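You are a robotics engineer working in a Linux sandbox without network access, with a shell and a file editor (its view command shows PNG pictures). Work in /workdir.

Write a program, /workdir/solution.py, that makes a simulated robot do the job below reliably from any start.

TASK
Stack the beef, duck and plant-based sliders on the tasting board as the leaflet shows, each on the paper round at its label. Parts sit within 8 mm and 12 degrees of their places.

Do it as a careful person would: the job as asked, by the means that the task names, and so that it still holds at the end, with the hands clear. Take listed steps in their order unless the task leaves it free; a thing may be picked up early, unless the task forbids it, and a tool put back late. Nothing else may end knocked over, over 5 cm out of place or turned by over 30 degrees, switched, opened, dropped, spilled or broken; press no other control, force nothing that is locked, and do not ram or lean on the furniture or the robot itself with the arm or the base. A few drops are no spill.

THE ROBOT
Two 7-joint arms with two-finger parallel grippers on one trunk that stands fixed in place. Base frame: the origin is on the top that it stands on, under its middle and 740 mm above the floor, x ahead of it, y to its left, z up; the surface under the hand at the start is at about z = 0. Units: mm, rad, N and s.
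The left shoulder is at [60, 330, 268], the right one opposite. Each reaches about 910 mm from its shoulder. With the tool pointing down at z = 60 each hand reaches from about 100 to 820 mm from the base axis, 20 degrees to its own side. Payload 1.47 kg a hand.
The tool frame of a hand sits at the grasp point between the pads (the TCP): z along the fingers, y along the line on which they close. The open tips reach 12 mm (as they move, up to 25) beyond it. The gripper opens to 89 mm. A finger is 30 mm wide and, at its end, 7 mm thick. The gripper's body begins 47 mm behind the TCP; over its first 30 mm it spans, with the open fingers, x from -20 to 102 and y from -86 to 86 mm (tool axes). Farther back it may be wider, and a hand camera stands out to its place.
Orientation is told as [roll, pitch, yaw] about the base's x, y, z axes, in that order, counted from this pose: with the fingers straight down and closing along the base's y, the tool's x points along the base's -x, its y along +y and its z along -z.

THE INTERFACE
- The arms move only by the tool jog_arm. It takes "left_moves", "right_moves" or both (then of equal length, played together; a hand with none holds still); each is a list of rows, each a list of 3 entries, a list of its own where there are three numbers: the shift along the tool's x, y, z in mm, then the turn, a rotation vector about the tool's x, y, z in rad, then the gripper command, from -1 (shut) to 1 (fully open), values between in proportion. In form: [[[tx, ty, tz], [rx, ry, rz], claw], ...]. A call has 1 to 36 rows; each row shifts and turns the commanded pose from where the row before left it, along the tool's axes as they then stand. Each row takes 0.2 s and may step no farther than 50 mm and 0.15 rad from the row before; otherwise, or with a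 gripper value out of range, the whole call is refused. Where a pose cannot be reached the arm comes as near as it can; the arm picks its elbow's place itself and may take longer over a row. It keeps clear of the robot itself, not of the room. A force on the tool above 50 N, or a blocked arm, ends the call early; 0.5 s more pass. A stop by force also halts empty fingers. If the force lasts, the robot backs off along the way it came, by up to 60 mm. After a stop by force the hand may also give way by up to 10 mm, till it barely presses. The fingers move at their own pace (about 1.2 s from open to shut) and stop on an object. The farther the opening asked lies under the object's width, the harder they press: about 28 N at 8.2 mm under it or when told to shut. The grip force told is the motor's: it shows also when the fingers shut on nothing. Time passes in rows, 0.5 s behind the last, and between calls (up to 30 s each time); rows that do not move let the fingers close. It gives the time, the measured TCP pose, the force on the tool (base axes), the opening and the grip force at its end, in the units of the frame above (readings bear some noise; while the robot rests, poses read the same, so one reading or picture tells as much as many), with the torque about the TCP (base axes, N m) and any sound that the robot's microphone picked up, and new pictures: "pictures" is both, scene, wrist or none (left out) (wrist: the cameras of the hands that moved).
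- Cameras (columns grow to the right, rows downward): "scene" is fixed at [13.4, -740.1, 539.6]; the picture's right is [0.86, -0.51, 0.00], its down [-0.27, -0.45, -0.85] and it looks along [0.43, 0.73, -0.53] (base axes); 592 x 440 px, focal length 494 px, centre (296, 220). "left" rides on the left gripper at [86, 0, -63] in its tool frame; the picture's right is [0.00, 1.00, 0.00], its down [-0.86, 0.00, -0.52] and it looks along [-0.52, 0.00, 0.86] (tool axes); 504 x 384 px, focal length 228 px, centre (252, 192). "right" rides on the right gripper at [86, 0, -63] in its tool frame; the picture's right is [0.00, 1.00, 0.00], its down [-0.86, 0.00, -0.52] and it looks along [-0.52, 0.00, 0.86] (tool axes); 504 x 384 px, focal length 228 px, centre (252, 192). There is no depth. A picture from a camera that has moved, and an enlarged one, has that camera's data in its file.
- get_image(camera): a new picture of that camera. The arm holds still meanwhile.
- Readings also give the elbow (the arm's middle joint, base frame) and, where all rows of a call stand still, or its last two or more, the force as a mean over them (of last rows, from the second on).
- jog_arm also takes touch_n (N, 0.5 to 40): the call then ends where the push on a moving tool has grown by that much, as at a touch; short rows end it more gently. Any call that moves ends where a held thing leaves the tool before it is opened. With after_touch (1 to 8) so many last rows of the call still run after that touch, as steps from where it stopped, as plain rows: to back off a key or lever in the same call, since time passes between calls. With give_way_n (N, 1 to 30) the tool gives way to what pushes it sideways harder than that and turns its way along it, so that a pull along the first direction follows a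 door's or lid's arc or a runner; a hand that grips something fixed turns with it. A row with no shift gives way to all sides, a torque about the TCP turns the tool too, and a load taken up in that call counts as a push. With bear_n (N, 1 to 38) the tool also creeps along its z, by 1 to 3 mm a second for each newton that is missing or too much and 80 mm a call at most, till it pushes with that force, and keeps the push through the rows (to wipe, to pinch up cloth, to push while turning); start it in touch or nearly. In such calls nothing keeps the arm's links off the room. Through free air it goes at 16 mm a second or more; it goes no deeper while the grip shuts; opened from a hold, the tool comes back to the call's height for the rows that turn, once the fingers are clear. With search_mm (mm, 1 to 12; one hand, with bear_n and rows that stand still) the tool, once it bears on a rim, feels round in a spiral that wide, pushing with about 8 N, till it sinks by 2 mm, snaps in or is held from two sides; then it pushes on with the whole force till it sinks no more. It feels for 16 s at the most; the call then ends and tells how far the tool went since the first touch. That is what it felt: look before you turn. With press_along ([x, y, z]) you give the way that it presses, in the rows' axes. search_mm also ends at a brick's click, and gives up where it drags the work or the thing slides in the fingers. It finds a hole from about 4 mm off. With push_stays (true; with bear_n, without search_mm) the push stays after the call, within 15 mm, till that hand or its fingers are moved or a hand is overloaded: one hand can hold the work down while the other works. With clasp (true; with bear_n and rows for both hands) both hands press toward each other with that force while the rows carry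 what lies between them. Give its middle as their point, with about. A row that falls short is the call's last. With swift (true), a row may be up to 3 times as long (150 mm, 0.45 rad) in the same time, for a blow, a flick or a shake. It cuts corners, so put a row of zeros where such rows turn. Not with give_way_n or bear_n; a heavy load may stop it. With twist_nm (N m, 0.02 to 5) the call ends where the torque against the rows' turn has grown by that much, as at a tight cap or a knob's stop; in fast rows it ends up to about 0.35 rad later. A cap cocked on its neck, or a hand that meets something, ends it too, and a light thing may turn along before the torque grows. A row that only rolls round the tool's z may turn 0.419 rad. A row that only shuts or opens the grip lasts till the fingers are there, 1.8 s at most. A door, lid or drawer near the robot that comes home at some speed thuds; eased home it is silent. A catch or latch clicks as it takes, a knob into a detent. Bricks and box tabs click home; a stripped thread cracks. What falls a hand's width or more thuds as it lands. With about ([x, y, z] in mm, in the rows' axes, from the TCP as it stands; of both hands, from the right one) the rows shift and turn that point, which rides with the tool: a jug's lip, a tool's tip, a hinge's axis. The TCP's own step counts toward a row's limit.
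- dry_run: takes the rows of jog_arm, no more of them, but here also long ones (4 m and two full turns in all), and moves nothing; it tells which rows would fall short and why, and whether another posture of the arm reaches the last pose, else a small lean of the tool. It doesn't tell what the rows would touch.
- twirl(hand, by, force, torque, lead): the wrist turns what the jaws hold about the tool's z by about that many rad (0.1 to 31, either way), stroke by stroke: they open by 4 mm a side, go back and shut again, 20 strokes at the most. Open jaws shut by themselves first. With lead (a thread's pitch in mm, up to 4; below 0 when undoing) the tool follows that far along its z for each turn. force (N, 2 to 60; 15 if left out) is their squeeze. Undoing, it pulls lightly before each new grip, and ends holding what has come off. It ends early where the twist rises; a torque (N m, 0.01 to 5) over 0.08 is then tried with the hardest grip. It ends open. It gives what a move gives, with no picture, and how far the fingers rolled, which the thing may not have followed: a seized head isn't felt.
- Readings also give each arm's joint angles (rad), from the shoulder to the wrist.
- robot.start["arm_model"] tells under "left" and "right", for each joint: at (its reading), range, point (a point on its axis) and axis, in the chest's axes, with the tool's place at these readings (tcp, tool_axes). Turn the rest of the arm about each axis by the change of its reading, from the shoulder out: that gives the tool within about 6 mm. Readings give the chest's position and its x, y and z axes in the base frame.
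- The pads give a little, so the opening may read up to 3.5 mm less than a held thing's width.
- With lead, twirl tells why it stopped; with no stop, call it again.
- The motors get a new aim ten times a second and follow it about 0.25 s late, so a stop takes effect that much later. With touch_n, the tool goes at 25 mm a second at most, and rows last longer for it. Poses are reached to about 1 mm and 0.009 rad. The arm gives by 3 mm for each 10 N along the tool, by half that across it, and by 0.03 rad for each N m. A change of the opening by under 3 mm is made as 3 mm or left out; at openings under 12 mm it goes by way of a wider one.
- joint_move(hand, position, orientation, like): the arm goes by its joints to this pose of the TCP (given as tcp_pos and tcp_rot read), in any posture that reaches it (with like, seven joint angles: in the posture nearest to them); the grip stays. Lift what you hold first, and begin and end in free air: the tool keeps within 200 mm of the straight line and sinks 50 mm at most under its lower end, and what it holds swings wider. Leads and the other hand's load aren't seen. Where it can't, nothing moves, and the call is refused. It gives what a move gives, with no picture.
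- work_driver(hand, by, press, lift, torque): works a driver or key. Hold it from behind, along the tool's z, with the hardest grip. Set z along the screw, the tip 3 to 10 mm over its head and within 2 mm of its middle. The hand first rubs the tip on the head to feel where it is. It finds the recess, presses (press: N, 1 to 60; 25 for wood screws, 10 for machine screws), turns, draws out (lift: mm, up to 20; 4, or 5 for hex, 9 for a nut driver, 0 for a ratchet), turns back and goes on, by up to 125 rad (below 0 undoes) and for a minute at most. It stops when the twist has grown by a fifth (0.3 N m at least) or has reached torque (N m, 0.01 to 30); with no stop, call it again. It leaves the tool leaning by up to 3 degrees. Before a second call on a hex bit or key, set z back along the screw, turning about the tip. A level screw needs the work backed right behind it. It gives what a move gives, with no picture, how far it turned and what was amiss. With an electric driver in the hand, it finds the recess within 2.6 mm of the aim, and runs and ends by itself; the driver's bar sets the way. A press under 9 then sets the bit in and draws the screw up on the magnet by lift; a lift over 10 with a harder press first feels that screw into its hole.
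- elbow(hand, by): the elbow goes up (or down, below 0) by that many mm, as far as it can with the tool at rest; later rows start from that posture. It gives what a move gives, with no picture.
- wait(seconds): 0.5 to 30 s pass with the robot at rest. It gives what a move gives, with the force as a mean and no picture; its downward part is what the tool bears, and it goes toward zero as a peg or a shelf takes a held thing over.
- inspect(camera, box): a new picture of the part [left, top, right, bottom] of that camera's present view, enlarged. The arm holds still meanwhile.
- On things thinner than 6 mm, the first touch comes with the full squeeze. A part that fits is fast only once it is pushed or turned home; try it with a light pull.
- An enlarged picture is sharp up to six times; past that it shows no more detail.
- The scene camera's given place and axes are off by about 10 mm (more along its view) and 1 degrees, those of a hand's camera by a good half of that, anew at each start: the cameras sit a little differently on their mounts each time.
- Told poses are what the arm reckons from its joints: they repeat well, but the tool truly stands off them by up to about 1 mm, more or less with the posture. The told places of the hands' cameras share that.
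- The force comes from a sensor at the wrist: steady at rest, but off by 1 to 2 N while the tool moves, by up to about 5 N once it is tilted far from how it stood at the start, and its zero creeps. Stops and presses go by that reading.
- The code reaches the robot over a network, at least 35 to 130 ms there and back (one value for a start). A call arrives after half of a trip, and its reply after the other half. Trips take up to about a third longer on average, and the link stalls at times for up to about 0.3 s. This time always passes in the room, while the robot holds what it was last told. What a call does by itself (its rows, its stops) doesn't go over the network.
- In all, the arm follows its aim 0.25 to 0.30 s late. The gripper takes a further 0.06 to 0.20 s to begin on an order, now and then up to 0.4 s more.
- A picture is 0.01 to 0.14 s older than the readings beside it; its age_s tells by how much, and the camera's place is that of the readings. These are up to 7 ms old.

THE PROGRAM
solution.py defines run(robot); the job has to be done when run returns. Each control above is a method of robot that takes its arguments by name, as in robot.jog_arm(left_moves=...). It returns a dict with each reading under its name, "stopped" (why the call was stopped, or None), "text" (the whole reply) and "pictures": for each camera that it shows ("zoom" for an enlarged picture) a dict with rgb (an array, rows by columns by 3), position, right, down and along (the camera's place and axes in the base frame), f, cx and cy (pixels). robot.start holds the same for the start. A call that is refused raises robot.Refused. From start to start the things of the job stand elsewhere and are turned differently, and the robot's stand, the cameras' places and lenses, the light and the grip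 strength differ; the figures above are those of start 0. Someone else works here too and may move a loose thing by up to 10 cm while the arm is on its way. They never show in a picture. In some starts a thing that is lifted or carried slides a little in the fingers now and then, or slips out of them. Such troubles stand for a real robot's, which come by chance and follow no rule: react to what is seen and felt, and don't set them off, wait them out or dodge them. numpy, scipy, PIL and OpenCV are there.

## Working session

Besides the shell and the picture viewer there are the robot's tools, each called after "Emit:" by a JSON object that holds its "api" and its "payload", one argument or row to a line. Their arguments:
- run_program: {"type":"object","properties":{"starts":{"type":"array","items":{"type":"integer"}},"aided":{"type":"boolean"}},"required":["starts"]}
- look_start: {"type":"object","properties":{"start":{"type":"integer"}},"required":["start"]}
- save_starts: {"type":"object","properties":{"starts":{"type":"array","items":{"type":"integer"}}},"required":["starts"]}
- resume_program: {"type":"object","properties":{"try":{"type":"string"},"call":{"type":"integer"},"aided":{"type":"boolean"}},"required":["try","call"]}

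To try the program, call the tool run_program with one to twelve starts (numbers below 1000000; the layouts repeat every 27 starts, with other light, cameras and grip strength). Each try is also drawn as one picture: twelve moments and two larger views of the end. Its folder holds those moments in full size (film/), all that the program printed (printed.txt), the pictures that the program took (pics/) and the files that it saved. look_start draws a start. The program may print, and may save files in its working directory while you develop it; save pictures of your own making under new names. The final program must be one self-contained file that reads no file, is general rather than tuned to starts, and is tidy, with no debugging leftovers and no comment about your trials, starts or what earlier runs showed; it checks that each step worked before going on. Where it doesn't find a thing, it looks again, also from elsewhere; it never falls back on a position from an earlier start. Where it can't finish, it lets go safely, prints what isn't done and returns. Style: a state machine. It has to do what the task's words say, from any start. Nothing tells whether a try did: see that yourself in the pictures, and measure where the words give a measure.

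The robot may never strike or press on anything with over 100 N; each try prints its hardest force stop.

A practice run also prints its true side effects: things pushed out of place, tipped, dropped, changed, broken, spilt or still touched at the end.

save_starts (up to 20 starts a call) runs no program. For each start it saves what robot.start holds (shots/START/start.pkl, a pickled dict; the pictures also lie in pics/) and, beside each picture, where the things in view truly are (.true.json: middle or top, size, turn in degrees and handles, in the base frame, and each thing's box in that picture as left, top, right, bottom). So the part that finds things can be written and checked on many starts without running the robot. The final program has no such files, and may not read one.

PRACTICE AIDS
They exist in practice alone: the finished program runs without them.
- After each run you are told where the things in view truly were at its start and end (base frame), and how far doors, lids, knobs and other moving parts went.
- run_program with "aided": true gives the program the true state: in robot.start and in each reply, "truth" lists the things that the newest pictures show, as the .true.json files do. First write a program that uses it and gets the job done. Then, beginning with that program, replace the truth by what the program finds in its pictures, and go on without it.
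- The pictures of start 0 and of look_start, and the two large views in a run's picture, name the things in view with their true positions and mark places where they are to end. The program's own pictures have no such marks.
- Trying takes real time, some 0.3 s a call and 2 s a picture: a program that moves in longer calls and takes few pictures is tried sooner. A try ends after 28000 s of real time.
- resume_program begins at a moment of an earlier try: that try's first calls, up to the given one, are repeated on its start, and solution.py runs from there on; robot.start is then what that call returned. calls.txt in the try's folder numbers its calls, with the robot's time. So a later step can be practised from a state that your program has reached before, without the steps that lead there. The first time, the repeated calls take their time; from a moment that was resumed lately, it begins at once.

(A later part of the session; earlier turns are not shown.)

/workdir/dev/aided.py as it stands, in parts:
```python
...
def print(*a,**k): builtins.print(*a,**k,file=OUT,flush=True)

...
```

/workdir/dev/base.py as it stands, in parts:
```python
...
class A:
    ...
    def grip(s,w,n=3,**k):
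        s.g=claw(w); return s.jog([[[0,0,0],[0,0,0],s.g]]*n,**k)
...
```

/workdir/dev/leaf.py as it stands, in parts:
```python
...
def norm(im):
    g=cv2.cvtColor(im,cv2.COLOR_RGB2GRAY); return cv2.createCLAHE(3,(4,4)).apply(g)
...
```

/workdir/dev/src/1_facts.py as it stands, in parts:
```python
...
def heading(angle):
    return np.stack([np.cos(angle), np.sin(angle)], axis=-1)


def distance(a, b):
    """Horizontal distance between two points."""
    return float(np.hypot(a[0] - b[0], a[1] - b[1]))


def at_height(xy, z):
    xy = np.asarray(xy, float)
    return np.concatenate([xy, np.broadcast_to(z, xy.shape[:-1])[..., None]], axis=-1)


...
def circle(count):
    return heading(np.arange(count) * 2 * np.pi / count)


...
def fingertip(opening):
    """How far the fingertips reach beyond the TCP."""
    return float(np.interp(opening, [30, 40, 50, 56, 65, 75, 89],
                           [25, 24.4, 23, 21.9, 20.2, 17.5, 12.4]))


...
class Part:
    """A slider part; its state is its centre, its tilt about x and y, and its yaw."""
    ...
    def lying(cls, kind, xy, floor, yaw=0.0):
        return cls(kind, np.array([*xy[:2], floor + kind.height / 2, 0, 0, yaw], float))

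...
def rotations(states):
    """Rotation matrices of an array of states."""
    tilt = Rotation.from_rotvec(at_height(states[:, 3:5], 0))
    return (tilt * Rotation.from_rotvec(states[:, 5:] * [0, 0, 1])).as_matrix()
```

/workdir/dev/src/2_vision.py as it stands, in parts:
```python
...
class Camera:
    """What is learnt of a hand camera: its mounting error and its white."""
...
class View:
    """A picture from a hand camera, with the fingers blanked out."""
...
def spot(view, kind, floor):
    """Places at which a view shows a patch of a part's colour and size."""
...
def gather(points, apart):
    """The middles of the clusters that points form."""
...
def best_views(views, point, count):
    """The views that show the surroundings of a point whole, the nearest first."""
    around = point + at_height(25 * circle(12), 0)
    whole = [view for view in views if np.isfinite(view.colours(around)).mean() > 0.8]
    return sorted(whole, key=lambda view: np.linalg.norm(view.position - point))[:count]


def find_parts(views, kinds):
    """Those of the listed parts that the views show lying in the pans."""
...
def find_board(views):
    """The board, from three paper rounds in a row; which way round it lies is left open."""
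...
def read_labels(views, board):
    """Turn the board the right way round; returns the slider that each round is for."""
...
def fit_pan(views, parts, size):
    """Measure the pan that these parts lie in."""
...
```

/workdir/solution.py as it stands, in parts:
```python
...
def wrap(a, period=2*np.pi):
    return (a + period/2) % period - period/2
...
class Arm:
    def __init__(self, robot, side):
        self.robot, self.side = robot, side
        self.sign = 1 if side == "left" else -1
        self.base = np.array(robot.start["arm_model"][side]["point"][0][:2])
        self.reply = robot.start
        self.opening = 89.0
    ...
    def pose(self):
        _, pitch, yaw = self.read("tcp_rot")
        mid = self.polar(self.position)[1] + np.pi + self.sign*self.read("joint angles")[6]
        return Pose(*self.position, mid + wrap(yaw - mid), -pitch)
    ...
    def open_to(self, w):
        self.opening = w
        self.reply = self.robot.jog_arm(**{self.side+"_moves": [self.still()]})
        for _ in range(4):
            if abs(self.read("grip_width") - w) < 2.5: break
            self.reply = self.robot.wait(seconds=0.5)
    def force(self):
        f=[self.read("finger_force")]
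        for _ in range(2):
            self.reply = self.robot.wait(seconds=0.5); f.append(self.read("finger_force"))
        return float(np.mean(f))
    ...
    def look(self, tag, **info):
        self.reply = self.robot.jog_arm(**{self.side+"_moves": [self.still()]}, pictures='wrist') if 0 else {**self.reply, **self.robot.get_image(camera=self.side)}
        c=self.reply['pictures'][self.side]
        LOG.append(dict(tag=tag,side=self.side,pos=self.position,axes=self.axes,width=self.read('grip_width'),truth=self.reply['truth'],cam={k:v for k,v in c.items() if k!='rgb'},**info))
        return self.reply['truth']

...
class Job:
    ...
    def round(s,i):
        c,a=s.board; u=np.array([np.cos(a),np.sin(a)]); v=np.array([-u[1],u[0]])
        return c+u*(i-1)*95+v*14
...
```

```bash
cd /workdir; cat runs/013_*/out.txt runs/012*/out.txt | python3 -c "
import sys,re,numpy as np
from collections import defaultdict
F=[];G=defaultdict(list)
for l in sys.stdin:
    m=re.match(r'(\w+) \d c\S+ lean (\S+).*floor (\S+) (\[.*?\]) t',l)
    if not m: continue
    F.append((float(m[3]),float(m[2]))); tr=eval(m[4].replace('np.float64',''))
    ff=re.search(r'ff (\S+)',l)
    G[m[1]].append(' '.join('%.1f/%.1f/%.1f'%t for t in tr)+('>'+ff[1] if ff else '>lost'))
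F=np.array(F); print(np.percentile(F[F[:,1]==0,0],[0,2,10,50,90,98,100]),np.percentile(F[F[:,1]>0,0],[0,10,50,90,100]))
for k in G: print(k,' | '.join(G[k][:18]))
"; grep -h "Force\|grip" runs/013_start16/calls.txt | head -3; sed -n 30,44p runs/013_start16/calls.txt | cut -c1-220
```

```text
[3.3  3.4  3.6  3.9  4.46 4.9  5.6 ] [3.5 3.6 3.9 4.1 4.9]
heel 6.0/5.2/1.9>1.0 | 6.0/4.8/1.9>1.5 | 6.0/5.2/2.0>1.8 | 6.0/5.2/3.4>2.8 | 6.0/5.2/3.9>2.4 | 6.0/5.2/3.1>2.6 | 6.0/5.3/2.0>1.0 | 6.0/5.3/2.5>1.9 | 6.0/4.9/2.4>1.5 | 6.0/4.4/2.6>2.4 | 6.0/4.0/7.5>2.1 | 6.0/4.8/2.2>1.7 | 6.0/4.7/2.7>2.3 | 6.0/4.7/2.1>1.6 | 6.0/4.7/3.9>1.8 | 6.0/4.8/1.9>2.0 | 6.0/5.2/2.5>1.6 | 6.0/4.8/1.7>1.9
cheddar 1.1/1.2/0.0 2.0/1.2/2.0>2.0 | 1.1/0.0/2.8>2.9 | 1.1/-0.1/1.7 1.6/0.4/4.6>4.5 | 1.1/-0.1/2.8>1.9 | 1.1/1.2/0.0 2.0/1.2/1.6 2.5/1.2/2.3>2.5 | 1.1/0.1/2.9>2.1 | 1.1/0.0/2.4>2.1 | 1.1/0.4/1.9>2.1 | 1.1/0.1/0.6 1.8/0.5/3.4>3.5 | 1.1/0.1/8.2>lost | 1.1/0.1/1.7>1.5 | 1.1/0.0/1.8>1.8 | 1.1/0.0/2.4>2.9 | 1.1/0.3/1.6 1.6/0.3/5.7>3.3 | 1.1/0.3/0.9 1.7/0.3/3.3>3.8 | 1.1/0.6/0.0 2.0/1.0/1.7 2.5/1.8/2.3>2.6 | 1.1/0.0/1.0 1.7/0.3/3.3>3.3 | 1.1/0.0/1.9>1.7
duck 2.5/1.2/2.0>1.8 | 2.5/1.5/2.3>1.6 | 2.5/1.8/1.0 3.5/2.9/2.3>2.8 | 2.5/1.2/2.0>1.9 | 2.5/1.2/2.3>1.9 | 2.5/1.2/2.3>2.2 | 2.5/1.6/2.3>1.9 | 2.5/1.7/4.3>3.7 | 2.5/1.5/2.0>1.9 | 2.5/1.2/2.3>2.1
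tomato 5.0/4.4/1.1>1.7 | 5.0/4.8/1.6>1.5 | 5.0/5.9/4.5>lost | 5.0/4.4/1.7>1.5 | 5.0/4.4/2.3>1.4 | 5.0/4.4/1.5>1.4 | 5.0/4.0/1.6>1.8 | 5.0/4.4/1.6>1.6 | 5.0/4.4/1.7>1.5 | 5.0/4.4/1.4>1.1 | 5.0/4.8/1.8>1.0 | 5.0/4.4/4.3>lost | 5.0/5.5/2.0>0.8 | 5.0/4.9/2.4>2.0 | 5.0/4.8/1.2>1.1 | 5.0/5.5/1.7>1.8 | 5.0/4.5/1.5>1.1 | 5.0/4.5/1.2>lost
plant 3.0/1.4/2.9>2.7 | 3.0/2.5/1.5 4.0/3.3/3.4>2.5 | 3.0/2.1/2.4>2.6 | 3.0/1.8/2.6>3.0 | 3.0/1.8/3.0>2.5 | 3.0/2.2/1.5 4.0/3.0/3.2>2.9 | 3.0/2.1/3.6>lost | 3.0/2.0/2.8>2.6 | 3.0/2.2/4.2>lost | 3.0/2.2/2.7>2.6 | 3.0/2.5/1.2 4.1/3.0/2.8>2.8
pickle 4.5/4.0/1.8>1.5 | 4.5/4.0/1.2 6.5/6.0/1.4 8.2/7.2/3.2>2.9 | 4.5/4.1/2.0>2.2 | 4.5/3.7/1.9>1.4 | 4.5/3.7/1.5 6.2/5.2/2.8>3.2 | 4.5/3.6/1.9>2.1 | 4.5/4.0/1.8>1.7 | 4.5/3.9/2.2>2.3 | 4.5/4.3/1.7 5.9/4.7/5.2>2.4 | 4.5/4.0/1.6 6.0/5.2/2.2>2.0 | 4.5/4.0/1.6 6.0/5.2/4.5>2.5 | 4.5/3.9/1.7>2.0 | 4.5/5.7/2.4>1.9 | 4.5/5.3/1.8>2.1 | 4.5/3.5/2.4>1.4 | 4.5/4.0/5.1>1.7 | 4.5/4.0/1.2 6.5/4.8/7.2>1.4 | 4.5/4.0/1.3 6.3/6.0/1.8>1.4
onion 2.2/1.2/2.0>1.9 | 2.2/1.3/2.4>1.8 | 2.2/1.2/0.8 3.2/2.0/3.5>3.7 | 2.2/1.2/2.4>2.3 | 2.2/1.2/1.9>0.0 | 2.2/1.5/1.7>1.8 | 2.2/1.2/3.4>3.1 | 2.2/1.1/1.9>1.6 | 2.2/1.6/1.3 3.0/4.0/21.6>21.4 | 2.2/1.5/1.4 2.9/-6.8/2.2>lost | 2.2/1.2/2.0>2.6
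crown 4.5/2.4/5.3>5.7 | 4.5/2.8/4.1>3.2 | 4.5/3.2/2.8>2.8 | 4.5/3.5/2.1>1.3 | 4.5/2.9/4.6>5.0 | 4.5/2.5/6.2>6.2 | 4.5/3.1/3.4>3.2 | 4.5/2.4/6.0>5.7 | 4.5/2.0/4.7>5.0 | 4.5/2.4/4.4>3.9 | 4.5/2.4/3.6>3.1 | 4.5/2.0/5.4>5.7 | 4.5/2.4/5.6>5.1 | 4.5/2.4/5.8>5.7 | 4.5/2.4/5.4>5.5 | 4.5/2.4/4.7>3.6 | 4.5/3.6/2.3>2.7 | 4.5/2.4/5.7>5.2
30 55.6 s jog_arm
31 60.2 s jog_arm
32 60.4 s get_image
33 61.7 s jog_arm
34 64.4 s jog_arm
35 65.5 s jog_arm
36 67.2 s jog_arm
37 68.4 s wait
38 69.5 s wait
39 69.6 s get_image
40 70.8 s jog_arm
41 71.0 s get_image
42 75.6 s jog_arm
43 75.9 s get_image
44 77.1 s jog_armcat: 'runs/012*/out.txt': No such file or directory
```

```bash
cd /workdir/dev; cat > src/3_table.py <<'E'


# ---------------------------------------------------------- what is on the table

@dataclass(eq=False)
class Stack:
    """One slider on its paper round."""
    name: str
    board: Slab
    index: int
    built: int = 0

    @property
    def layers(self):
        return SLIDERS[self.name][1]

    @property
    def centre(self):
        return self.board.place(ROUNDS[self.index])

    @property
    def top(self):
        return BOARD_TOP + sum(kind.height for kind in self.layers[:self.built])

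    def part(self, layer):
        """A layer as it should lie."""
        floor = BOARD_TOP + sum(kind.height for kind in self.layers[:layer])
        return Part.lying(self.layers[layer], self.centre, floor, self.board.yaw)

    def holds(self, part, layer, within):
        """Whether a measured part lies where that layer belongs."""
        ideal = self.part(layer)
        askew = abs(wrap(part.yaw - ideal.yaw, np.pi / 2)) * part.kind.square
        return (part.score > SEEN and distance(part.centre, ideal.centre) < within
                and abs(part.bottom - ideal.bottom) < 4 and max(askew, part.tilt) < 0.13)


class Table:
    """The board, the pans, the loose parts and the stacks, as last seen."""

    def __init__(self):
        self.board = None
        self.pans, self.loose, self.stacks = [], [], []

    def placed(self):
        return [stack.part(layer) for stack in self.stacks for layer in range(stack.built)]

    def missing(self):
        """The kinds of the parts whose places are not known."""
        kinds = list(ALL_PARTS)
        for part in self.loose + self.placed():
            kinds.remove(part.kind)
        return kinds

    def heights(self, xy, margin=0.0, without=None):
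        """The height of the tallest thing within a margin of each point."""
        things = [(self.board.outside(xy), BOARD_TOP)] if self.board else []
        for pan in self.pans:
            outside = pan.outside(xy)
            things += [(outside, PAN_FLOOR), (np.maximum(outside, -outside - RIM_WIDTH), PAN_RIM)]
        things += [(np.linalg.norm(xy - part.centre[:2], axis=-1) - part.kind.width / 2, part.top)
                   for part in self.loose + self.placed() if part is not without]
        heights = np.zeros(np.shape(xy)[:-1])
        for outside, top in things:
            heights = np.maximum(heights, np.where(outside < margin, top, 0))
        return heights

    def lowest(self, poses, hand, margin, without=None):
        """For each pose, the height of the TCP at which the hand would touch something."""
        offsets = hand @ tool_axes(poses).transpose(0, 2, 1)
        below = self.heights(poses[:, None, :2] + offsets[..., :2], margin, without)
        return (below - offsets[..., 2]).max(axis=1)

    def knows(self, part, without=None):
        """Whether a measured part is one that is on record already."""
        return any(distance(part.centre, other.centre) < 15
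                   and abs(part.centre[2] - other.centre[2]) < 7 + abs(part.top - other.top) / 2
                   * (part.kind != other.kind)
                   for other in self.loose + self.placed() if other is not without)

    def levels_under(self, part, without=None):
        return self.heights(part.centre[:2] + np.vstack(
            [share * part.kind.width * circle(16) for share in (0.2, 0.42)]), without=without)

    def follow(self, view, part):
        """Measure a loose part anew, also where it has been pushed aside; False if unseen."""
        found = fit_part([view], part, shift=4)
        if found.score < SEEN + 0.1:
            floors = [(xy, float(self.heights(xy, without=part)))
                      for xy in spot(view, part.kind, part.bottom) if distance(xy, part.centre) < 130]
            others = [fit_part([view], Part.lying(part.kind, xy, floor)) for xy, floor in floors
                      if floor < PAN_RIM]
            found = max([found] + [other for other in others if not self.knows(other, part)],
                        key=lambda other: other.score)
        if found.score > SEEN:
            part.state, part.score = found.state, found.score
        return found.score > SEEN

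    def measure(self, views, guess, shift):
        """Measure a part that may lie at any height and tilt."""
        free = fit_part(views, guess, shift, rise=shift, tilt=0.3)
        free = fit_part(views, free, shift=2, rise=2, tilt=0.1)
        levels = self.levels_under(free)
        even = np.ptp(levels) < 1
        if abs(free.bottom - levels.max()) < (6 if even else 3) and (even or free.tilt < 0.12):
            return fit_part(views, Part.lying(free.kind, free.centre, levels.max(), free.yaw), 3)
        return free

    def strays(self, views, kind):
        """Parts of a kind that the views show and that are not on record, the best first."""
        found = []
        for floor in {PAN_FLOOR, BOARD_TOP + 4} | {stack.top for stack in self.stacks}:
            for xy in gather([xy for view in views for xy in spot(view, kind, floor)], 20):
                near = best_views(views, at_height(xy, floor + kind.height), 3)
                if near and self.heights(xy, kind.width / 2) > floor - 10:
                    found.append(self.measure(near, Part.lying(kind, xy, floor), shift=7))
        return sorted((part for part in found if part.score > SEEN - 0.1 and not self.knows(part)),
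                      key=lambda part: -part.score)
E
cat > src/4_arm.py <<'E'


# ------------------------------------------------------------------ the arms

FULL_OPENING = 89.0
WRIST_LENGTH = 247.0          # from the TCP up the tool's axis to the wrist
WRIST_REACH = (200.0, 698.0)  # of the wrist from the arm's own column
WRIST_TURN = 2.35             # of the hand, either way, from facing that column
COLUMN_RADIUS = 75.0
TIP_CLEARANCE = 1.4           # of the fingertips over what a gripped part lies on


class Pose(NamedTuple):
    """A place of the TCP.  The fingers lean toward the yaw; the camera is on the other side."""
    x: float
    y: float
    z: float
    yaw: float
    lean: float = 0.0


def tool_axes(poses):
    poses = np.asarray(poses, float)
    angles = np.stack([0 * poses[..., 4], -poses[..., 4], poses[..., 3]], axis=-1)
    return Rotation.from_euler("xyz", angles).as_matrix() * [-1, 1, -1]


def hand_points(opening):
    """Points on the underside of the hand, in the tool's axes."""
    fingers = [(x, side * (opening / 2 + out), fingertip(opening) - up)
               for side in (1, -1) for x in np.linspace(-15, 15, 5)
               for out, up in ((0, 0), (7, 0), (11, 15), (16, 30), (22, 45), (40, 58))]
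    body = [(x, y, -47) for x in (-20, 20) for y in np.linspace(-86, 86, 7)]
    camera = [(x, y, -47) for x in (50, 76, 102) for y in (-45, 0, 45)]
    return np.array(fingers + body + camera)


def tip_drop(opening, lean):
    """How far the lowest corner of a fingertip is below the TCP."""
    return fingertip(opening) * np.cos(lean) + 15 * np.abs(np.sin(lean))


def poses_around(xy, level, yaw, lean, opening):
    """Poses with the pads on either side of a point and the fingertips down to a level."""
    yaw, lean = np.broadcast_arrays(yaw, lean)
    back = fingertip(opening) * np.sin(lean) - np.clip(40 * lean, -6, 6)
    position = at_height(xy[:2] - heading(yaw) * back[..., None], level + tip_drop(opening, lean))
    return np.concatenate([position, yaw[..., None], lean[..., None]], axis=-1)


def past_leaflet(poses, hand):
    """How far the hand may reach into the leaflet at each pose."""
    points = poses[:, None, :3] + hand @ tool_axes(poses).transpose(0, 2, 1)
    return (points[..., 0] - LEAFLET_FOOT - LEAFLET_SLOPE * points[..., 2]).max(axis=1)


class Arm:
    def __init__(self, robot, side):
        self.robot, self.side = robot, side
        self.sign = 1 if side == "left" else -1
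        self.column = np.array(robot.start["arm_model"][side]["point"][0][:2])
        self.camera = Camera()
        self.reply = robot.start
        self.opening = FULL_OPENING
        self.parked = False

    def read(self, name):
        return self.reply[f"{self.side}_{name}"]

    @property
    def position(self):
        return np.array(self.read("tcp_pos"))

    @property
    def axes(self):
        return Rotation.from_euler("xyz", self.read("tcp_rot")).as_matrix() * [-1, 1, -1]

    @property
    def pose(self):
        """The measured pose, its yaw counted as the wrist is wound."""
        _, pitch, yaw = self.read("tcp_rot")
        wound = self.bearing(self.position) + np.pi + self.sign * self.read("joint angles")[6]
        return Pose(*self.position, wound + wrap(yaw - wound), -pitch)

    def bearing(self, xy):
        return np.arctan2(xy[..., 1] - self.column[1], xy[..., 0] - self.column[0])

    def unwound(self, xy, yaw):
        """The same yaw, counted so that the wrist can turn to it at that place."""
        middle = self.bearing(xy) + np.pi
        return middle + wrap(yaw - middle)

    def wrists(self, poses):
        """Where the wrist is at each pose, from the arm's column."""
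        return poses[:, :2] - WRIST_LENGTH * tool_axes(poses)[:, :2, 2] - self.column

    def within_reach(self, poses):
        """The nearest poses that are neither too close to the column nor too far from it."""
        wrists = self.wrists(poses)
        radii = np.linalg.norm(wrists, axis=1, keepdims=True)
        return np.c_[poses[:, :2] + wrists * (np.clip(radii, *WRIST_REACH) / radii - 1), poses[:, 2:]]

    def rows(self, path, step, turn):
        """Rows that lead from the measured pose through a path."""
        rows, last, frame = [], np.array(self.pose), self.axes
        claw = 2 * self.opening / FULL_OPENING - 1
        for goal in np.array(path, float):
            change = goal - last
            count = int(max(np.linalg.norm(change[:3]) / step, np.linalg.norm(change[3:]) / turn)) + 1
            for i in range(1, count + 1):
                after = tool_axes(last + change * i / count)
                rows.append([(change[:3] @ frame / count).tolist(),
                             Rotation.from_matrix(frame.T @ after).as_rotvec().tolist(), claw])
                frame = after
            last = goal
        return rows

    def jog(self, rows, **options):
        self.reply = self.robot.jog_arm(**{f"{self.side}_moves": rows}, **options)

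    def move(self, path, step=45.0, **options):
        """Follow a path; True if the hand has got to its end."""
        self.parked = False
        rows = self.rows(path, step, 0.135)
        for first in range(0, len(rows), 36):
            self.jog(rows[first:first + 36], **options)
            if self.reply["stopped"]:
                return False
        if 0.8 < self.off(path[-1]) < 8 and not options:
            self.jog(self.rows(path[-1:], step, 0.135))
        return self.off(path[-1]) < 2.5

    def off(self, pose):
        return float(np.linalg.norm(np.subtract(self.pose, pose) * [1, 1, 1, 40, 40]))

    def rise_to(self, z, step=20.0):
        return self.move([self.pose._replace(z=z)], step)

    def reaches(self, path):
        """Whether the arm could follow a path from where it is."""
        length = np.cumsum(np.linalg.norm(np.diff(path, axis=0) * [1, 1, 2, 120, 120], axis=1))
        marks = np.unique(np.searchsorted(length, np.linspace(0, length[-1], 26))) + 1
        try:
            rows = self.rows(path[np.minimum(marks, len(path) - 1)], 400, 1.2)
            return "short" not in self.robot.dry_run(**{f"{self.side}_moves": rows})["text"]
        except self.robot.Refused:
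            return False

    @property
    def twisted(self):
        joints = self.read("joint angles")
        return max(abs(joints[2]), abs(joints[4])) > 0.5

    def straighten(self):
        """Bring the elbow back over the line to the hand, the hand staying in free air."""
        pose, joints = self.pose, self.read("joint angles")
        bearing = self.bearing(self.position)
        like = [-self.sign * bearing, joints[1], 0, joints[3], 0, joints[5],
                self.sign * wrap(pose.yaw - bearing - np.pi)]
        try:
            self.reply = self.robot.joint_move(hand=self.side, position=self.read("tcp_pos"),
                                               orientation=self.read("tcp_rot"),
                                               like=[float(angle) for angle in like])
        except self.robot.Refused:
            self.reply = self.robot.elbow(hand=self.side, by=100)

    def open_to(self, opening):
        """Set the fingers; a change too small to be made goes by way of a wider opening."""
        if opening == self.opening:
            return
        for self.opening in [max(opening, self.opening) + 4] * (abs(opening - self.opening) < 3.5) \
                + [opening]:
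            self.jog([[[0, 0, 0], [0, 0, 0], 2 * self.opening / FULL_OPENING - 1]])
            for _ in range(3):
                if abs(self.read("grip_width") - self.opening) > 3:
                    self.pause()

    def pause(self):
        self.reply = self.robot.wait(seconds=0.5)

    def grip_force(self):
        forces = []
        for _ in range(3):
            self.pause()
            forces.append(self.read("finger_force"))
        return float(np.median(forces))

    def look(self):
        picture = self.robot.get_image(camera=self.side)["pictures"][self.side]
        return View(picture, self.camera, self.position, self.axes, self.read("grip_width"))


# ------------------------------------------------------------------ planning

class Plan(NamedTuple):
    """How the hand is turned to take a part and to set it down."""
    opening: float
    pick_yaw: float
    pick_lean: float
    put_yaw: float
    put_lean: float


def route(table, arm, start, goal, hand, clearance, stride, via=(), without=None):
    """A path that rises from a pose, keeps clear of all things and sinks to another."""
    start, goal = np.array(start), np.array(goal)
    corners = np.array([start[:2], *via, goal[:2]])
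    along = np.r_[0, np.cumsum(np.linalg.norm(np.diff(corners, axis=0), axis=1) + 1e-6)]
    count = int(max(along[-1] / stride, np.linalg.norm((goal - start)[3:]) / 0.12)) + 2
    shares = np.linspace(0, 1, count)
    path = start + shares[:, None] * (goal - start)
    path[:, :2] = np.transpose([np.interp(shares * along[-1], along, axis) for axis in corners.T])

    def clear_heights():
        need = table.lowest(path, hand, stride, without) + clearance
        apart = np.abs(np.arange(count)[:, None] - np.arange(count))
        return (maximum_filter1d(need, 3) - 0.7 * stride * apart).max(axis=1)

    line = path[:, 2].copy() if clearance > 20 else min(start[2], goal[2])
    path[:, 2] = np.maximum(line, clear_heights())
    past = past_leaflet(path, hand)
    path[:, 0] -= np.maximum(past - max(past[0], past[-1], 0), 0)
    path[1:-1] = arm.within_reach(path)[1:-1]
    path[:, 2] = np.maximum(line, clear_heights())
    return np.vstack([path, goal])


def carry_route(table, arm, start, goal, hand, stack, without=None):
    """The low way to a stack: straight, or else alongside the other stacks."""
    ways = [()]
    for side in (85, -85):
        beside = list(table.board.place(ROUNDS + [0, side]))
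        ways += [(beside[stack.index],)] + [(point, beside[stack.index]) for point in beside]

    def effort(path):
        strides = np.linalg.norm(np.diff(path[:, :2], axis=0), axis=1)
        return strides @ (1 + np.maximum(path[1:, 2] - BOARD_TOP - 40, 0) / 6)

    return min((route(table, arm, start, goal, hand, 13, 16, via, without) for via in ways),
               key=effort)


def awkwardness(table, arm, poses, opening, part, without):
    """How bad each pose is for holding a part; infinite where it won't do."""
    hand = hand_points(opening)
    turn = wrap(poses[:, 3] - arm.bearing(poses) - np.pi)
    points = poses[:, None, :2] + (hand @ tool_axes(poses).transpose(0, 2, 1))[..., :2]
    to_columns = np.hypot(points[..., 0] - arm.column[0],
                          np.abs(points[..., 1]) - abs(arm.column[1])).min(axis=1)
    blocked, close, near = (np.maximum(table.lowest(poses, hand, margin, without) - poses[:, 2], 0)
                            for margin in (1, 3.5, 7))
    cost = (0.1 * turn ** 2 + 25 * poses[:, 4] ** 2 + 2 * blocked
            + 0.4 * np.minimum(close, 8) + 0.1 * np.minimum(near, 8)
            + (np.maximum(past_leaflet(poses, hand) + 10, 0) / 20) ** 2
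            + (np.maximum(COLUMN_RADIUS + 50 - to_columns, 0) / 25) ** 2)
    possible = ((np.abs(turn) < WRIST_TURN) & (to_columns > COLUMN_RADIUS)
                & (np.linalg.norm(arm.within_reach(poses) - poses, axis=1) < 0.1)
                & (blocked < part.kind.height + 6))
    return np.where(possible, cost, np.inf)


def plans(table, arm, part, stack, shunned):
    """Distinct ways to bring a part to a stack, the best first."""
    kind, lean_step, yaw_step = part.kind, np.radians(4), np.radians(6)
    leans, yaws = np.arange(-7, 8) * lean_step, np.arange(60) * yaw_step

    def costs(xy, floor, opening, without):
        poses = poses_around(xy, floor + TIP_CLEARANCE, yaws, leans[:, None], opening)
        return awkwardness(table, arm, poses.reshape(-1, 5), opening, part, without) \
            .reshape(len(leans), len(yaws))

    # The fingers close along a tilted part's level axis, and the lean then takes the tilt out.
    dip = np.cross(at_height(heading(yaws), 0), [*part.state[3:5], 0])[:, 2]
    bias = 60 * (heading(yaws) @ part.state[3:5]) ** 2
    bias += 2 * kind.square * wrap(yaws - part.yaw, np.pi / 2) ** 2
    for yaw in shunned:
        bias += 12 * np.exp(-(wrap(yaws - yaw, np.pi) / 0.45) ** 2)
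    put_leans = np.clip(np.arange(len(leans))[:, None] + np.round(dip / lean_step).astype(int),
                        0, len(leans) - 1)
    pick_yaws, put_yaws = arm.unwound(part.centre, yaws), arm.unwound(stack.centre, yaws)
    turns = put_yaws - pick_yaws[:, None]
    askew = wrap(turns + part.yaw - table.board.yaw, np.pi / 2) * kind.square
    carrying = 0.05 * turns ** 2 + np.where(np.abs(askew) > 0.51 * yaw_step, np.inf, 0)
    putting = costs(stack.centre, stack.top, kind.width + 10, part)[put_leans] + carrying
    openings = (kind.width + 12, kind.width + 7)
    total = np.array([putting + (costs(part.centre, part.bottom, opening, part) + bias + extra)[..., None]
                      for opening, extra in zip(openings, (0, 1))])
    while np.isfinite(total.min()):
        gap, lean, pick, put = np.unravel_index(total.argmin(), total.shape)
        yield Plan(openings[gap], pick_yaws[pick], leans[lean],
                   put_yaws[put] - askew[pick, put], leans[put_leans[lean, pick]])
        alike = np.hypot((pick_yaws - pick_yaws[pick])[:, None], put_yaws - put_yaws[put]) < 0.7
        total[:, max(lean - 1, 0):lean + 2, alike] = np.inf
        total[:, :, alike] += 0.5
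E
cat > src/5_job.py <<'E'


# ---------------------------------------------------------- the state machine

class State(Enum):
    SURVEY = auto()      # sweep the table with both cameras and find the board
    CALIBRATE = auto()   # fit the cameras, read the labels, find the parts and pans
    CHOOSE = auto()      # pick the next layer and a part for it
    SEARCH = auto()      # look for a part that is not where it was
    APPROACH = auto()    # plan the move and line the fingers up on the part
    GRASP = auto()       # reach down, squeeze lightly, lift
    CARRY = auto()       # take the part over its stack
    SET_DOWN = auto()    # lower it, centre it, let go
    CHECK = auto()       # measure it on the stack
    REVIEW = auto()      # measure the tops of all stacks
    DONE = auto()
    STUCK = auto()


PLACED_WITHIN = 4.5      # a part farther from its place is set again
TRIES_PER_PART = 8
HOVER = 50.0             # of the fingertips over a part's underside, to look at it


class Job:
    def __init__(self, robot):
        self.robot = robot
        self.arms = [Arm(robot, "left"), Arm(robot, "right")]
        self.arm = self.arms[0]
        self.table = Table()
        self.views, self.surveys = [], 0
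        self.stack = self.part = self.plan = None
        self.grip = None          # the held part's state in the tool's axes
        self.trail = []           # places where a lost part may be
        self.shunned = []         # yaws at which the fingers were blocked
        self.tries = {}
        self.trouble = "it was interrupted"

    def run(self):
        state = State.SURVEY
        try:
            while state not in (State.DONE, State.STUCK):
                state = getattr(self, state.name.lower())()
        except self.robot.Refused as refusal:
            state = self.stuck(f"a call was refused ({refusal})")
        self.let_go()
        for arm in self.arms:
            self.park(arm)
        self.report(state)

    def stuck(self, trouble):
        self.trouble = trouble
        return State.STUCK

    def report(self, state):
        if state is State.DONE:
            print("The three sliders are stacked.")
            return
        print(f"Not finished: {self.trouble}.")
        built = {stack.name: stack.built for stack in self.table.stacks}
        for name, (_, layers) in SLIDERS.items():
            lacking = [kind.name for kind in layers[built.get(name, 0):]]
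            if lacking:
                print(f"The {name} slider lacks: {', '.join(lacking)}.")

    # ---- moving the empty hand

    def free_route(self, arm, goal):
        return route(self.table, arm, arm.pose, goal, hand_points(arm.opening), 24, 40)

    def travel(self, arm, goal):
        """Take the empty hand to a pose; True if it got there."""
        if arm.move(self.free_route(arm, goal)):
            return True
        self.straighten(arm)
        return arm.move(self.free_route(arm, goal))

    def straighten(self, arm):
        """Rise into free air and take the twist out of the arm."""
        pose = arm.pose._replace(z=max(arm.pose.z, 190))
        clear = arm.within_reach(np.array([pose._replace(x=min(pose.x, 400), lean=0)]))[0]
        arm.move([pose, clear], step=30)
        arm.straighten()

    def park(self, arm):
        if not arm.parked:
            xy = arm.column + 400 * heading(0.9 * arm.sign)
            self.travel(arm, Pose(*xy, 260, arm.unwound(xy, 2.6 * arm.sign)))
            arm.parked = True

    def use(self, arm):
        """Make an arm the working one, with the other out of its way."""
        for other in self.arms:
            if other is not arm:
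                self.park(other)
        self.arm = arm
        arm.pause()

    def arms_by_nearness(self, xy):
        return sorted(self.arms, key=lambda arm: distance(arm.column, xy))

    def look_from(self, xy, z, yaw):
        """A view with the working hand as near to a pose as it can safely get."""
        arm = self.arm
        pose = np.array([Pose(xy[0], xy[1], z, arm.unwound(xy, yaw))])
        pose[:, 0] -= np.maximum(past_leaflet(pose, hand_points(arm.opening)) + 10, 0)
        self.travel(arm, arm.within_reach(pose)[0])
        return arm.look()

    def look_around(self, xy, stations):
        """Views of a place from (height, turn of the hand from the arm's line) stations."""
        arm = self.arm
        yaws = [arm.bearing(xy) + np.pi + arm.sign * turn for _, turn in stations]
        order = list(zip(stations, yaws))
        if abs(yaws[-1] - arm.pose.yaw) < abs(yaws[0] - arm.pose.yaw):
            order.reverse()
        return [self.look_from(xy, z, yaw) for (z, _), yaw in order]

    def sweep(self, x):
        """Views of the whole table, from a line across it."""
        views = []
        for arm in sorted(self.arms, key=lambda arm: arm is not self.arm):
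            self.use(arm)
            for y in sorted((-80, 110, 300, 480), reverse=arm.parked):
                views.append(self.look_from(np.array([x, y * arm.sign]), 250, arm.sign * np.pi / 2))
        return views

    # ---- states

    def survey(self):
        self.views += self.sweep((300, 380, 270)[self.surveys])
        self.surveys += 1
        self.table.board = find_board(self.views)
        if self.table.board:
            return State.CALIBRATE
        return State.SURVEY if self.surveys < 3 else self.stuck("the board was not found")

    def calibrate(self):
        table = self.table
        for arm in sorted(self.arms, key=lambda arm: arm is not self.arm):
            self.use(arm)
            self.views += self.look_around(table.board.centre,
                                           ((170, -2.1), (115, -0.9), (200, 0.3), (130, 1.5)))
        misfit, counts = calibrate(self.views, table.board)
        names = read_labels(self.views, table.board) if misfit < 0.6 and min(counts) >= 7 else None
        if not names:
            return State.SURVEY if self.surveys < 3 else self.stuck("the board could not be read")
        table.stacks = [Stack(name, table.board, index) for index, name in enumerate(names)]
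        table.loose = find_parts(self.views, ALL_PARTS)
        for size, buns in ((BUN_PAN, True), (FILLING_PAN, False)):
            parts = [part for part in table.loose if (part.kind in BUNS) == buns]
            if len(parts) >= 4:
                table.pans.append(fit_pan(self.views, parts, size)[0])
        return State.CHOOSE

    def choose(self):
        table = self.table
        layer = min(stack.built for stack in table.stacks)
        due = [stack for stack in table.stacks if stack.built == layer < len(stack.layers)]
        if not due:
            return State.REVIEW
        if self.stack not in due:
            kind = due[0].layers[layer]
            column = self.arms[kind not in BUNS].column
            self.stack = max(due, key=lambda stack: distance(stack.centre, column))
            self.part, self.trail = None, []
        kind = self.stack.layers[layer]
        task = self.stack, layer
        self.tries[task] = self.tries.get(task, 0) + 1
        if self.tries[task] > TRIES_PER_PART:
            return self.stuck(f"the {kind.name} could not be put on the {self.stack.name} slider")
        if self.part not in table.loose:
            spare = [part for part in table.loose if part.kind is kind]
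            if self.trail or not spare:
                return State.SEARCH
            self.part = min(spare, key=lambda part: distance(part.centre, self.stack.centre))
            self.shunned = []
        if self.stack.holds(self.part, layer, PLACED_WITHIN):
            table.loose.remove(self.part)
            self.stack.built += 1
            return State.CHOOSE
        return State.APPROACH

    def lose(self, *places):
        """Strike the part from the record and note where to look for it."""
        if self.part in self.table.loose:
            self.table.loose.remove(self.part)
        self.part, self.grip = None, None
        self.trail = gather([np.array(place[:2]) for place in places], 120)
        return State.CHOOSE

    def search(self):
        table, kind = self.table, self.stack.layers[self.stack.built]
        trail, self.trail = self.trail, []
        for views in self.lookouts(trail):
            for stray in table.strays(views, kind)[:3]:
                self.use(self.arm if distance(self.arm.column, stray.centre) < 620
                         else self.arms_by_nearness(stray.centre)[0])
                z = max(stray.top + 75, 130)
                near = self.look_around(stray.centre[:2], ((z, -1.4), (z, 0), (z, 1.4)))
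                part = table.measure(near, stray, shift=4)
                if part.score > SEEN and not table.knows(part):
                    table.loose.append(part)
                    self.part, self.shunned = part, []
                    return State.CHOOSE
        return self.stuck(f"a {kind.name} was not found")

    def lookouts(self, trail):
        """Sets of views that cover ever more of the table."""
        for place in trail:
            yield self.look_around(place, ((200, -1.0), (200, 1.0)))
        yield self.sweep(300)
        yield self.sweep(390) + self.sweep(200)

    def pick_pose(self, plan, level):
        return Pose(*poses_around(self.part.centre, level, plan.pick_yaw, plan.pick_lean, plan.opening))

    def put_pose(self, plan, level):
        return Pose(*poses_around(self.stack.centre, level, plan.put_yaw, plan.put_lean,
                                  self.part.kind.width))

    def make_plan(self):
        """Choose an arm and a plan that it can follow from where it is."""
        part, stack = self.part, self.stack
        for arm in self.arms_by_nearness((part.centre[:2] + stack.centre) / 2
                                         + [0, 200 if part.kind in BUNS else -200]):
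            self.use(arm)
            for straightened in (False, True):
                if arm.twisted or straightened:
                    self.straighten(arm)
                options = plans(self.table, arm, part, stack, self.shunned)
                for _, plan in zip(range(12 if straightened else 3), options):
                    pick = self.pick_pose(plan, part.bottom)
                    path = np.vstack([
                        self.free_route(arm, self.pick_pose(plan, part.bottom + HOVER)), pick,
                        carry_route(self.table, arm, pick, self.put_pose(plan, stack.top),
                                    hand_points(part.kind.width), stack, part)])
                    if arm.reaches(path):
                        return plan
        return None

    def approach(self):
        table, part = self.table, self.part
        self.plan = plan = self.make_plan()
        if not plan:
            return self.stuck(f"no way was found to take the {part.kind.name}")
        arm, planned = self.arm, part.centre.copy()
        arm.open_to(plan.opening)
        if not self.travel(arm, self.pick_pose(plan, part.bottom + HOVER)):
            self.shunned.append(plan.pick_yaw)
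            return State.CHOOSE
        view = arm.look()
        seen = table.follow(view, part)
        for other in table.loose:
            if other is not part and distance(other.centre, planned) < 130 \
                    and best_views([view], other.centre, 1):
                table.follow(view, other)
        for _ in range(6):
            if not seen:
                return self.lose(part.centre)
            if distance(part.centre, planned) > 8:
                return self.watch()
            ready = self.pick_pose(plan, part.top + 6)
            floor = table.lowest(np.array([ready]), hand_points(plan.opening), 2)[0]
            ready = ready._replace(z=max(ready.z, floor + 3))
            if not arm.move([ready._replace(z=max(arm.pose.z, ready.z)), ready], step=20):
                break
            before = part.centre.copy()
            seen = table.follow(arm.look(), part)
            if seen and distance(part.centre, before) < 2:
                return State.GRASP
        self.shunned.append(plan.pick_yaw)
        return State.CHOOSE

    def watch(self):
        """The part has been moved: see where it has come to lie before planning anew."""
        self.arm.rise_to(max(self.arm.pose.z, self.part.top + 90))
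        for _ in range(8):
            before = self.part.centre.copy()
            if not self.table.follow(self.arm.look(), self.part):
                return self.lose(before)
            if distance(self.part.centre, before) < 1.5:
                break
        return State.CHOOSE

    def grasp(self):
        table, arm, part, plan = self.table, self.arm, self.part, self.plan
        kind, ready = part.kind, arm.pose
        on_hard_floor = part.tilt == 0 and part.bottom <= BOARD_TOP
        goal = self.pick_pose(plan, part.bottom - 3 * on_hard_floor)
        arm.move([goal._replace(z=ready.z)])
        arm.move([goal], step=2.2, touch_n=2)
        level = arm.pose.z - tip_drop(plan.opening, plan.pick_lean)
        if level > part.bottom + min(kind.height - 4.5, 7):
            self.shunned.append(plan.pick_yaw)
            arm.rise_to(ready.z + 30)
            return State.CHOOSE
        if on_hard_floor:
            level = max(level, part.bottom - 1)
            if level < part.bottom + 2:
                part.state[2] += level - part.bottom
        closed = kind.width - kind.squeeze - 1
        arm.move([goal._replace(z=level + TIP_CLEARANCE + tip_drop(closed, plan.pick_lean))], step=5)
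        if not self.squeeze(kind):
            arm.open_to(plan.opening)
            arm.rise_to(ready.z + 30)
            return self.lose(part.centre)
        table.loose.remove(part)
        self.take_note(part)
        self.trail = [part.centre.copy()]
        lifted = arm.pose._replace(z=arm.pose.z + 20)
        for _ in range(2):
            if arm.move([lifted], step=10):
                break
        return State.CARRY if self.still_held() else self.dropped()

    def squeeze(self, kind):
        """Close in small steps until the part is just held; False if nothing is felt."""
        enough, under = 1.0 + 0.7 * (kind.stiffness > 0.6), kind.squeeze
        for _ in range(6):
            self.arm.open_to(kind.width - under)
            force = self.arm.grip_force()
            if enough <= force <= 5.5:
                return True
            under += float(np.clip((2.6 - force) / kind.stiffness, -1.2, 2))
        return force > 0.7

    def take_note(self, part):
        """Remember how a part sits in the fingers."""
        axes = self.arm.axes
        self.grip = ((part.centre - self.arm.position) @ axes,
                     axes.T @ rotations(part.state[None])[0])

    def held(self, pose=None):
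        """Where the held part is, or would be at a pose, if it has not slid."""
        pose = self.arm.pose if pose is None else pose
        axes = tool_axes(pose)
        frame = axes @ self.grip[1]
        tilt = np.cross([0, 0, 1], frame[:, 2])[:2]
        yaw = np.arctan2(frame[1, 0] - frame[0, 1], frame[0, 0] + frame[1, 1])
        return Part(self.part.kind, np.r_[pose[:3] + axes @ self.grip[0], tilt, yaw])

    def still_held(self):
        """Look at the fingers; the part may have slid in them or out of them."""
        self.view = self.arm.look()
        expected = self.held()
        part = fit_part([self.view], expected, shift=3, rise=3.5)
        self.sag = expected.bottom - part.bottom
        felt = self.arm.read("finger_force") > 0.6 or self.arm.grip_force() > 0.5
        return felt and part.score > SEEN - 0.1 or part.score > SEEN and abs(self.sag) < 5

    def dropped(self):
        """The fingers are empty: get clear, then see to the stacks and look for the part."""
        arm = self.arm
        here = arm.position
        arm.rise_to(here[2] + 40)
        arm.open_to(self.plan.opening)
        return self.lose(here, (here + self.trail[0]) / 2, *self.trail)

    def loaded_hand(self):
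        kind = self.part.kind
        rim = at_height(kind.width / 2 * circle(12), -kind.height / 2 - max(self.sag, 0))
        return np.vstack([hand_points(kind.width), self.grip[0] + rim @ self.grip[1].T])

    def resting_pose(self):
        """The pose at which the held part rests on the stack, centred and square to the board."""
        pose = np.array(self.put_pose(self.plan, self.stack.top))
        ideal = self.stack.part(self.stack.built)
        if ideal.kind.square:
            pose[3] += wrap(ideal.yaw - self.held(pose).yaw, np.pi / 2)
        pose[:3] += ideal.centre - self.held(pose).centre
        return Pose(*pose)

    def carry(self):
        arm = self.arm
        for attempt in range(4):
            rest = self.resting_pose()
            goal = rest._replace(z=rest.z + 14 + max(self.sag, 0))
            arrived = arm.move(carry_route(self.table, arm, arm.pose, goal, self.loaded_hand(),
                                           self.stack), step=22)
            if not self.still_held():
                return self.dropped()
            if arrived and self.board_in_place():
                return State.SET_DOWN
            if not arrived and attempt:
                self.straighten(arm)
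        return self.stuck(f"the {self.stack.name} slider could not be reached")

    def board_in_place(self):
        return True

    def set_down(self):
        arm, stack, kind = self.arm, self.stack, self.part.kind
        rest = self.resting_pose()
        for _ in range(3):
            rest = rest._replace(z=rest.z + max(self.sag - 2, 0))
            above = rest._replace(z=rest.z + 7)
            arm.move([above._replace(z=max(above.z, arm.pose.z)), above], step=10)
            arm.move([rest], step=1.6, touch_n=2)
            expected = self.held()
            part = fit_part([arm.look()], Part.lying(kind, expected.centre, stack.top, expected.yaw), 3)
            if part.score < SEEN - 0.1:
                break
            along = heading(rest.yaw)
            part.state[:2] = expected.centre[:2] + along * ((part.centre - expected.centre)[:2] @ along)
            if stack.holds(part, stack.built, 2.8):
                break
            self.take_note(part)
            self.sag = 0.0
            rest = self.resting_pose()
            arm.rise_to(arm.pose.z + 5, step=5)
        arm.open_to(kind.width + 10)
        self.grip = None
        arm.rise_to(arm.pose.z + HOVER, step=15)
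        return State.CHECK

    def check(self):
        stack = self.stack
        part = fit_part([self.arm.look()], stack.part(stack.built))
        if not stack.holds(part, stack.built, PLACED_WITHIN):
            return self.lose(stack.centre, *self.trail)
        stack.built += 1
        return State.CHOOSE

    def review(self):
        return State.DONE

    def let_go(self):
        """Set a part that is still held down where it was taken from."""
        if self.grip is None:
            return
        arm = self.arm
        pose = np.array([arm.pose._replace(x=self.trail[0][0], y=self.trail[0][1])])
        pose[:, 2] = self.table.lowest(pose, self.loaded_hand(), 0) + 12
        arm.move(route(self.table, arm, arm.pose, pose[0], self.loaded_hand(), 13, 16), step=22)
        arm.move([arm.pose._replace(z=arm.pose.z - 40)], step=2, touch_n=2)
        arm.open_to(self.part.kind.width + 10)
        arm.rise_to(arm.pose.z + HOVER)


def run(robot):
    Job(robot).run()
E
cat > wrap.py <<'E'


# ======================= development harness (not part of the solution) =======================
import pickle as _pk, traceback as _tb, time as _time
np.set_printoptions(precision=1, suppress=True, linewidth=200)
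_OUT = open('out.txt', 'w'); _LOG = []; _BRIEF = []
_KN = {'slider bun heel':HEEL,'sesame slider crown':CROWN,'cheddar beef patty':BEEF,'white cheese duck patty':DUCK,'plain plant-based patty':PLANT,'tomato slice':TOMATO,'red onion slice':ONION,'pickle slice':PICKLE}
def _p(*a): print(*a, file=_OUT, flush=True)
class _Proxy:
    def __init__(s, r): s.r = r; s.start = r.start; s.Refused = r.Refused; s.job = None; s.clock = 0; s.truth = None; s.n = 0; s.hook = None
    def __getattr__(s, name):
        def call(**k):
            if s.hook and name == 'jog_arm':
                rep = s.hook(s, k)
                if rep: return rep
            return s.do(name, **k)
        return call
    def do(s, name, **k):
        s.n += 1
        try: rep = getattr(s.r, name)(**k)
        except s.Refused as e: _p('   #%d REFUSED' % s.n, name, e); raise
        side = k.get('hand') or ('left' if 'left_moves' in k else 'right' if 'right_moves' in k else s.job.arm.side)
        if name == 'dry_run':
            if 'short' in rep['text']: _p('   #%d dry' % s.n, rep['text'][:200].replace('\n', ' '))
            return rep
        if name == 'get_image':
            a = [a for a in s.job.arms if a.side == k['camera']][0]; s.truth = rep.get('truth')
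            _LOG.append(dict(tag=s.state, n=s.n, side=a.side, pos=a.position, axes=a.axes, width=a.read('grip_width'), truth=s.truth, mount=a.camera.mount, white=a.camera.white, kind=s.job.part and s.job.part.kind.name, cam={x: v for x, v in rep['pictures'][a.side].items() if x != 'rgb'}))
            _p('   #%d look %d' % (s.n, len(_LOG) - 1)); return rep
        s.clock = rep['clock']
        extra = [l for l in rep['text'].split('\n') if 'sound' in l or 'short' in l]
        _p('   #%d %s %s%s' % (s.n, name[:5], side[0], len(k.get(side + '_moves', [])) or ''), np.array(rep[side + '_tcp_pos']), 'rot', np.round(rep[side + '_tcp_rot'], 2).tolist(), 'w %.1f ff %.1f' % (rep[side + '_grip_width'], rep[side + '_finger_force']), 'F', np.array(rep[side + '_contact_force']), 'j', np.array(rep[side + '_joint angles']), (rep['stopped'] or '')[:70], *[e[:120] for e in extra])
        return rep
_fit_part = fit_part
def fit_part(views, guess, shift=5.0, rise=0.0, tilt=0.0):
    p = _fit_part(views, guess, shift, rise, tilt)
    px = _STATE.get('px')
    if px and px.state not in ('calibrate',):
        ts = [t for t in (px.truth or []) if _KN.get(t['name']) is p.kind]
        t = min(ts, key=lambda t: np.linalg.norm(t['centre'] - p.centre), default=None)
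        _p('      fit', p.kind.name, p.centre, 'tilt %.0f yaw %.0f score %.2f' % (np.degrees(p.tilt), np.degrees(wrap(p.yaw, np.pi / 2)), p.score), 'moved', p.centre - guess.centre, *(('err', p.centre - t['centre'], 'ttilt', t['tilt']) if t else ()))
    return p
_STATE = {}
def run(robot):
    px = _Proxy(robot); job = Job(px); px.job = job; px.state = ''; _STATE['px'] = px
    def wrapstate(name):
        f = getattr(job, name)
        def g():
            px.state = name
            _p('== %s t=%.0f' % (name, px.clock), job.stack and (job.stack.name, job.stack.built), job.part and job.part.kind.name)
            if name == 'grasp': _p('   plan', np.round(job.plan, 2).tolist())
            r = f()
            normal = dict(survey='CALIBRATE', calibrate='CHOOSE', approach='GRASP', grasp='CARRY', carry='SET_DOWN', set_down='CHECK', check='CHOOSE', review='DONE').get(name)
            if name == 'calibrate':
                _p('   parts', [(p.kind.name[:6], p.centre[:2].round().tolist(), round(p.score, 2)) for p in job.table.loose], [a.camera.mount * [1, 1, 1, 100, 100, 100] for a in job.arms], job.table.board, job.table.pans)
                if job.table.missing(): _BRIEF.append('unseen ' + str([k.name for k in job.table.missing()]))
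            if name == 'search' or normal and r.name != normal or name == 'check' and job.part is None:
                _BRIEF.append('%s>%s(%s%s #%d)' % (name, r.name.lower(), job.stack and job.stack.name, job.stack and job.stack.built, px.n))
            return r
        setattr(job, name, g)
    for st in State:
        if st.name not in ('DONE', 'STUCK'): wrapstate(st.name.lower())
    if 'inject' in globals(): inject(px, job)
    t0 = _time.process_time()
    try: job.run()
    except Exception: _p(_tb.format_exc()); print(_tb.format_exc()[-700:])
    finally: _pk.dump(_LOG, open('log.pkl', 'wb'))
    print('t=%.0f calls=%d cpu=%.0f' % (px.clock, px.n, _time.process_time() - t0), *_BRIEF)
E
cat > build.sh <<'E'
#!/bin/bash
# build.sh [dev [extra.py]]
cd /workdir
cat dev/src/*.py > solution.py
[ "$1" = dev ] && cat dev/wrap.py $2 >> solution.py
python3 -c "import solution" && wc -l solution.py; rm -rf __pycache__
E
chmod +x build.sh; ./build.sh dev
python3 - <<'E'
import sys; sys.path.insert(0,'/workdir')
import numpy as np, solution as S
# lean/tilt sign check: grasp a tilted part with lean l, put with lean l+dip -> level?
st=np.array([0,0,0,0.1,0.3,0.]); yaw=np.arctan2(0.3,0.1)-np.pi/2
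dip=np.cross([np.cos(yaw),np.sin(yaw),0],[0.1,0.3,0])[2]
R=S.tool_axes([0,0,0,yaw,0]).T@S.rotations(st[None])[0]
print(dip,(S.tool_axes([0,0,0,1.0,dip])@R)[:,2],(S.tool_axes([0,0,0,1.0,-dip])@R)[:,2], S.tool_axes([0,0,0,0,.2]))
E
rm -rf /workdir/__pycache__
```

```text
1428 solution.py
0.3162277660168379 [0. 0. 1.] [0.3 0.5 0.8] [[-1.  -0.   0.2]
 [-0.   1.   0. ]
 [-0.2  0.  -1. ]]
```

Emit:
{"api": "run_program", "payload": {
  "starts": [0],
  "aided": true
}}

```text
start 0: the program ran to its end; ended at 392 s after 253 calls; force stops 0; side effects: none; picture: runs/014_start0/film.png
truly, at the start (base frame, mm): tasting board middle [334.0, 68.0, 8.0], turned -11.0 degrees; slider bun heel middle [274.0, 427.0, 12.0], turned -77.0 degrees; cheddar beef patty middle [245.0, -197.0, 10.0], turned -87.0 degrees; cheddar beef patty middle [338.0, -363.0, 10.0], turned -87.0 degrees; pickle slice middle [253.0, -367.0, 9.0], turned -87.0 degrees; sesame slider crown middle [357.0, 446.0, 18.0], turned -77.0 degrees; slider bun heel middle [292.0, 344.0, 12.0], turned -77.0 degrees; white cheese duck patty middle [419.0, -275.0, 11.0], turned -87.0 degrees; tomato slice middle [330.0, -194.0, 9.0], turned -87.0 degrees; red onion slice middle [334.0, -278.0, 9.0], turned -87.0 degrees; sesame slider crown middle [375.0, 363.0, 18.0], turned -77.0 degrees; slider bun heel middle [310.0, 261.0, 12.0], turned -77.0 degrees; tomato slice middle [423.0, -359.0, 9.0], turned -87.0 degrees; plain plant-based patty middle [249.0, -282.0, 11.0], turned -87.0 degrees; pickle slice middle [415.0, -190.0, 9.0], turned -87.0 degrees; sesame slider crown middle [393.0, 280.0, 18.0], turned -77.0 degrees
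truly, at the end (base frame, mm): tasting board middle [334.0, 68.0, 8.0], turned -11.0 degrees; slider bun heel middle [243.0, 99.0, 24.0], turned -87.0 degrees; cheddar beef patty middle [245.0, -197.0, 10.0], turned -87.0 degrees; cheddar beef patty middle [338.0, -363.0, 10.0], turned -87.0 degrees; pickle slice middle [253.0, -367.0, 9.0], turned -87.0 degrees; sesame slider crown middle [357.0, 446.0, 18.0], turned -77.0 degrees; slider bun heel middle [337.0, 83.0, 24.0], turned -105.0 degrees; white cheese duck patty middle [419.0, -275.0, 11.0], turned -87.0 degrees; tomato slice middle [330.0, -194.0, 9.0], turned -87.0 degrees; red onion slice middle [334.0, -278.0, 9.0], turned -87.0 degrees; sesame slider crown middle [375.0, 363.0, 18.0], turned -77.0 degrees; slider bun heel middle [429.0, 65.0, 24.0], turned 169.0 degrees; tomato slice middle [423.0, -359.0, 9.0], turned -87.0 degrees; plain plant-based patty middle [249.0, -282.0, 11.0], turned -87.0 degrees; pickle slice middle [415.0, -190.0, 9.0], turned -87.0 degrees; sesame slider crown middle [394.0, 280.0, 18.0], turned -77.0 degrees
Not finished: a cheddar beef patty was not found.
The beef slider lacks: cheddar beef patty, cheddar beef patty, pickle slice, bun crown.
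The duck slider lacks: duck patty, tomato slice, onion slice, bun crown.
The plant slider lacks: tomato slice, plant-based patty, pickle slice, bun crown.
t=392 calls=253 cpu=80 unseen ['tomato slice'] search>stuck(beef1 #251)
```

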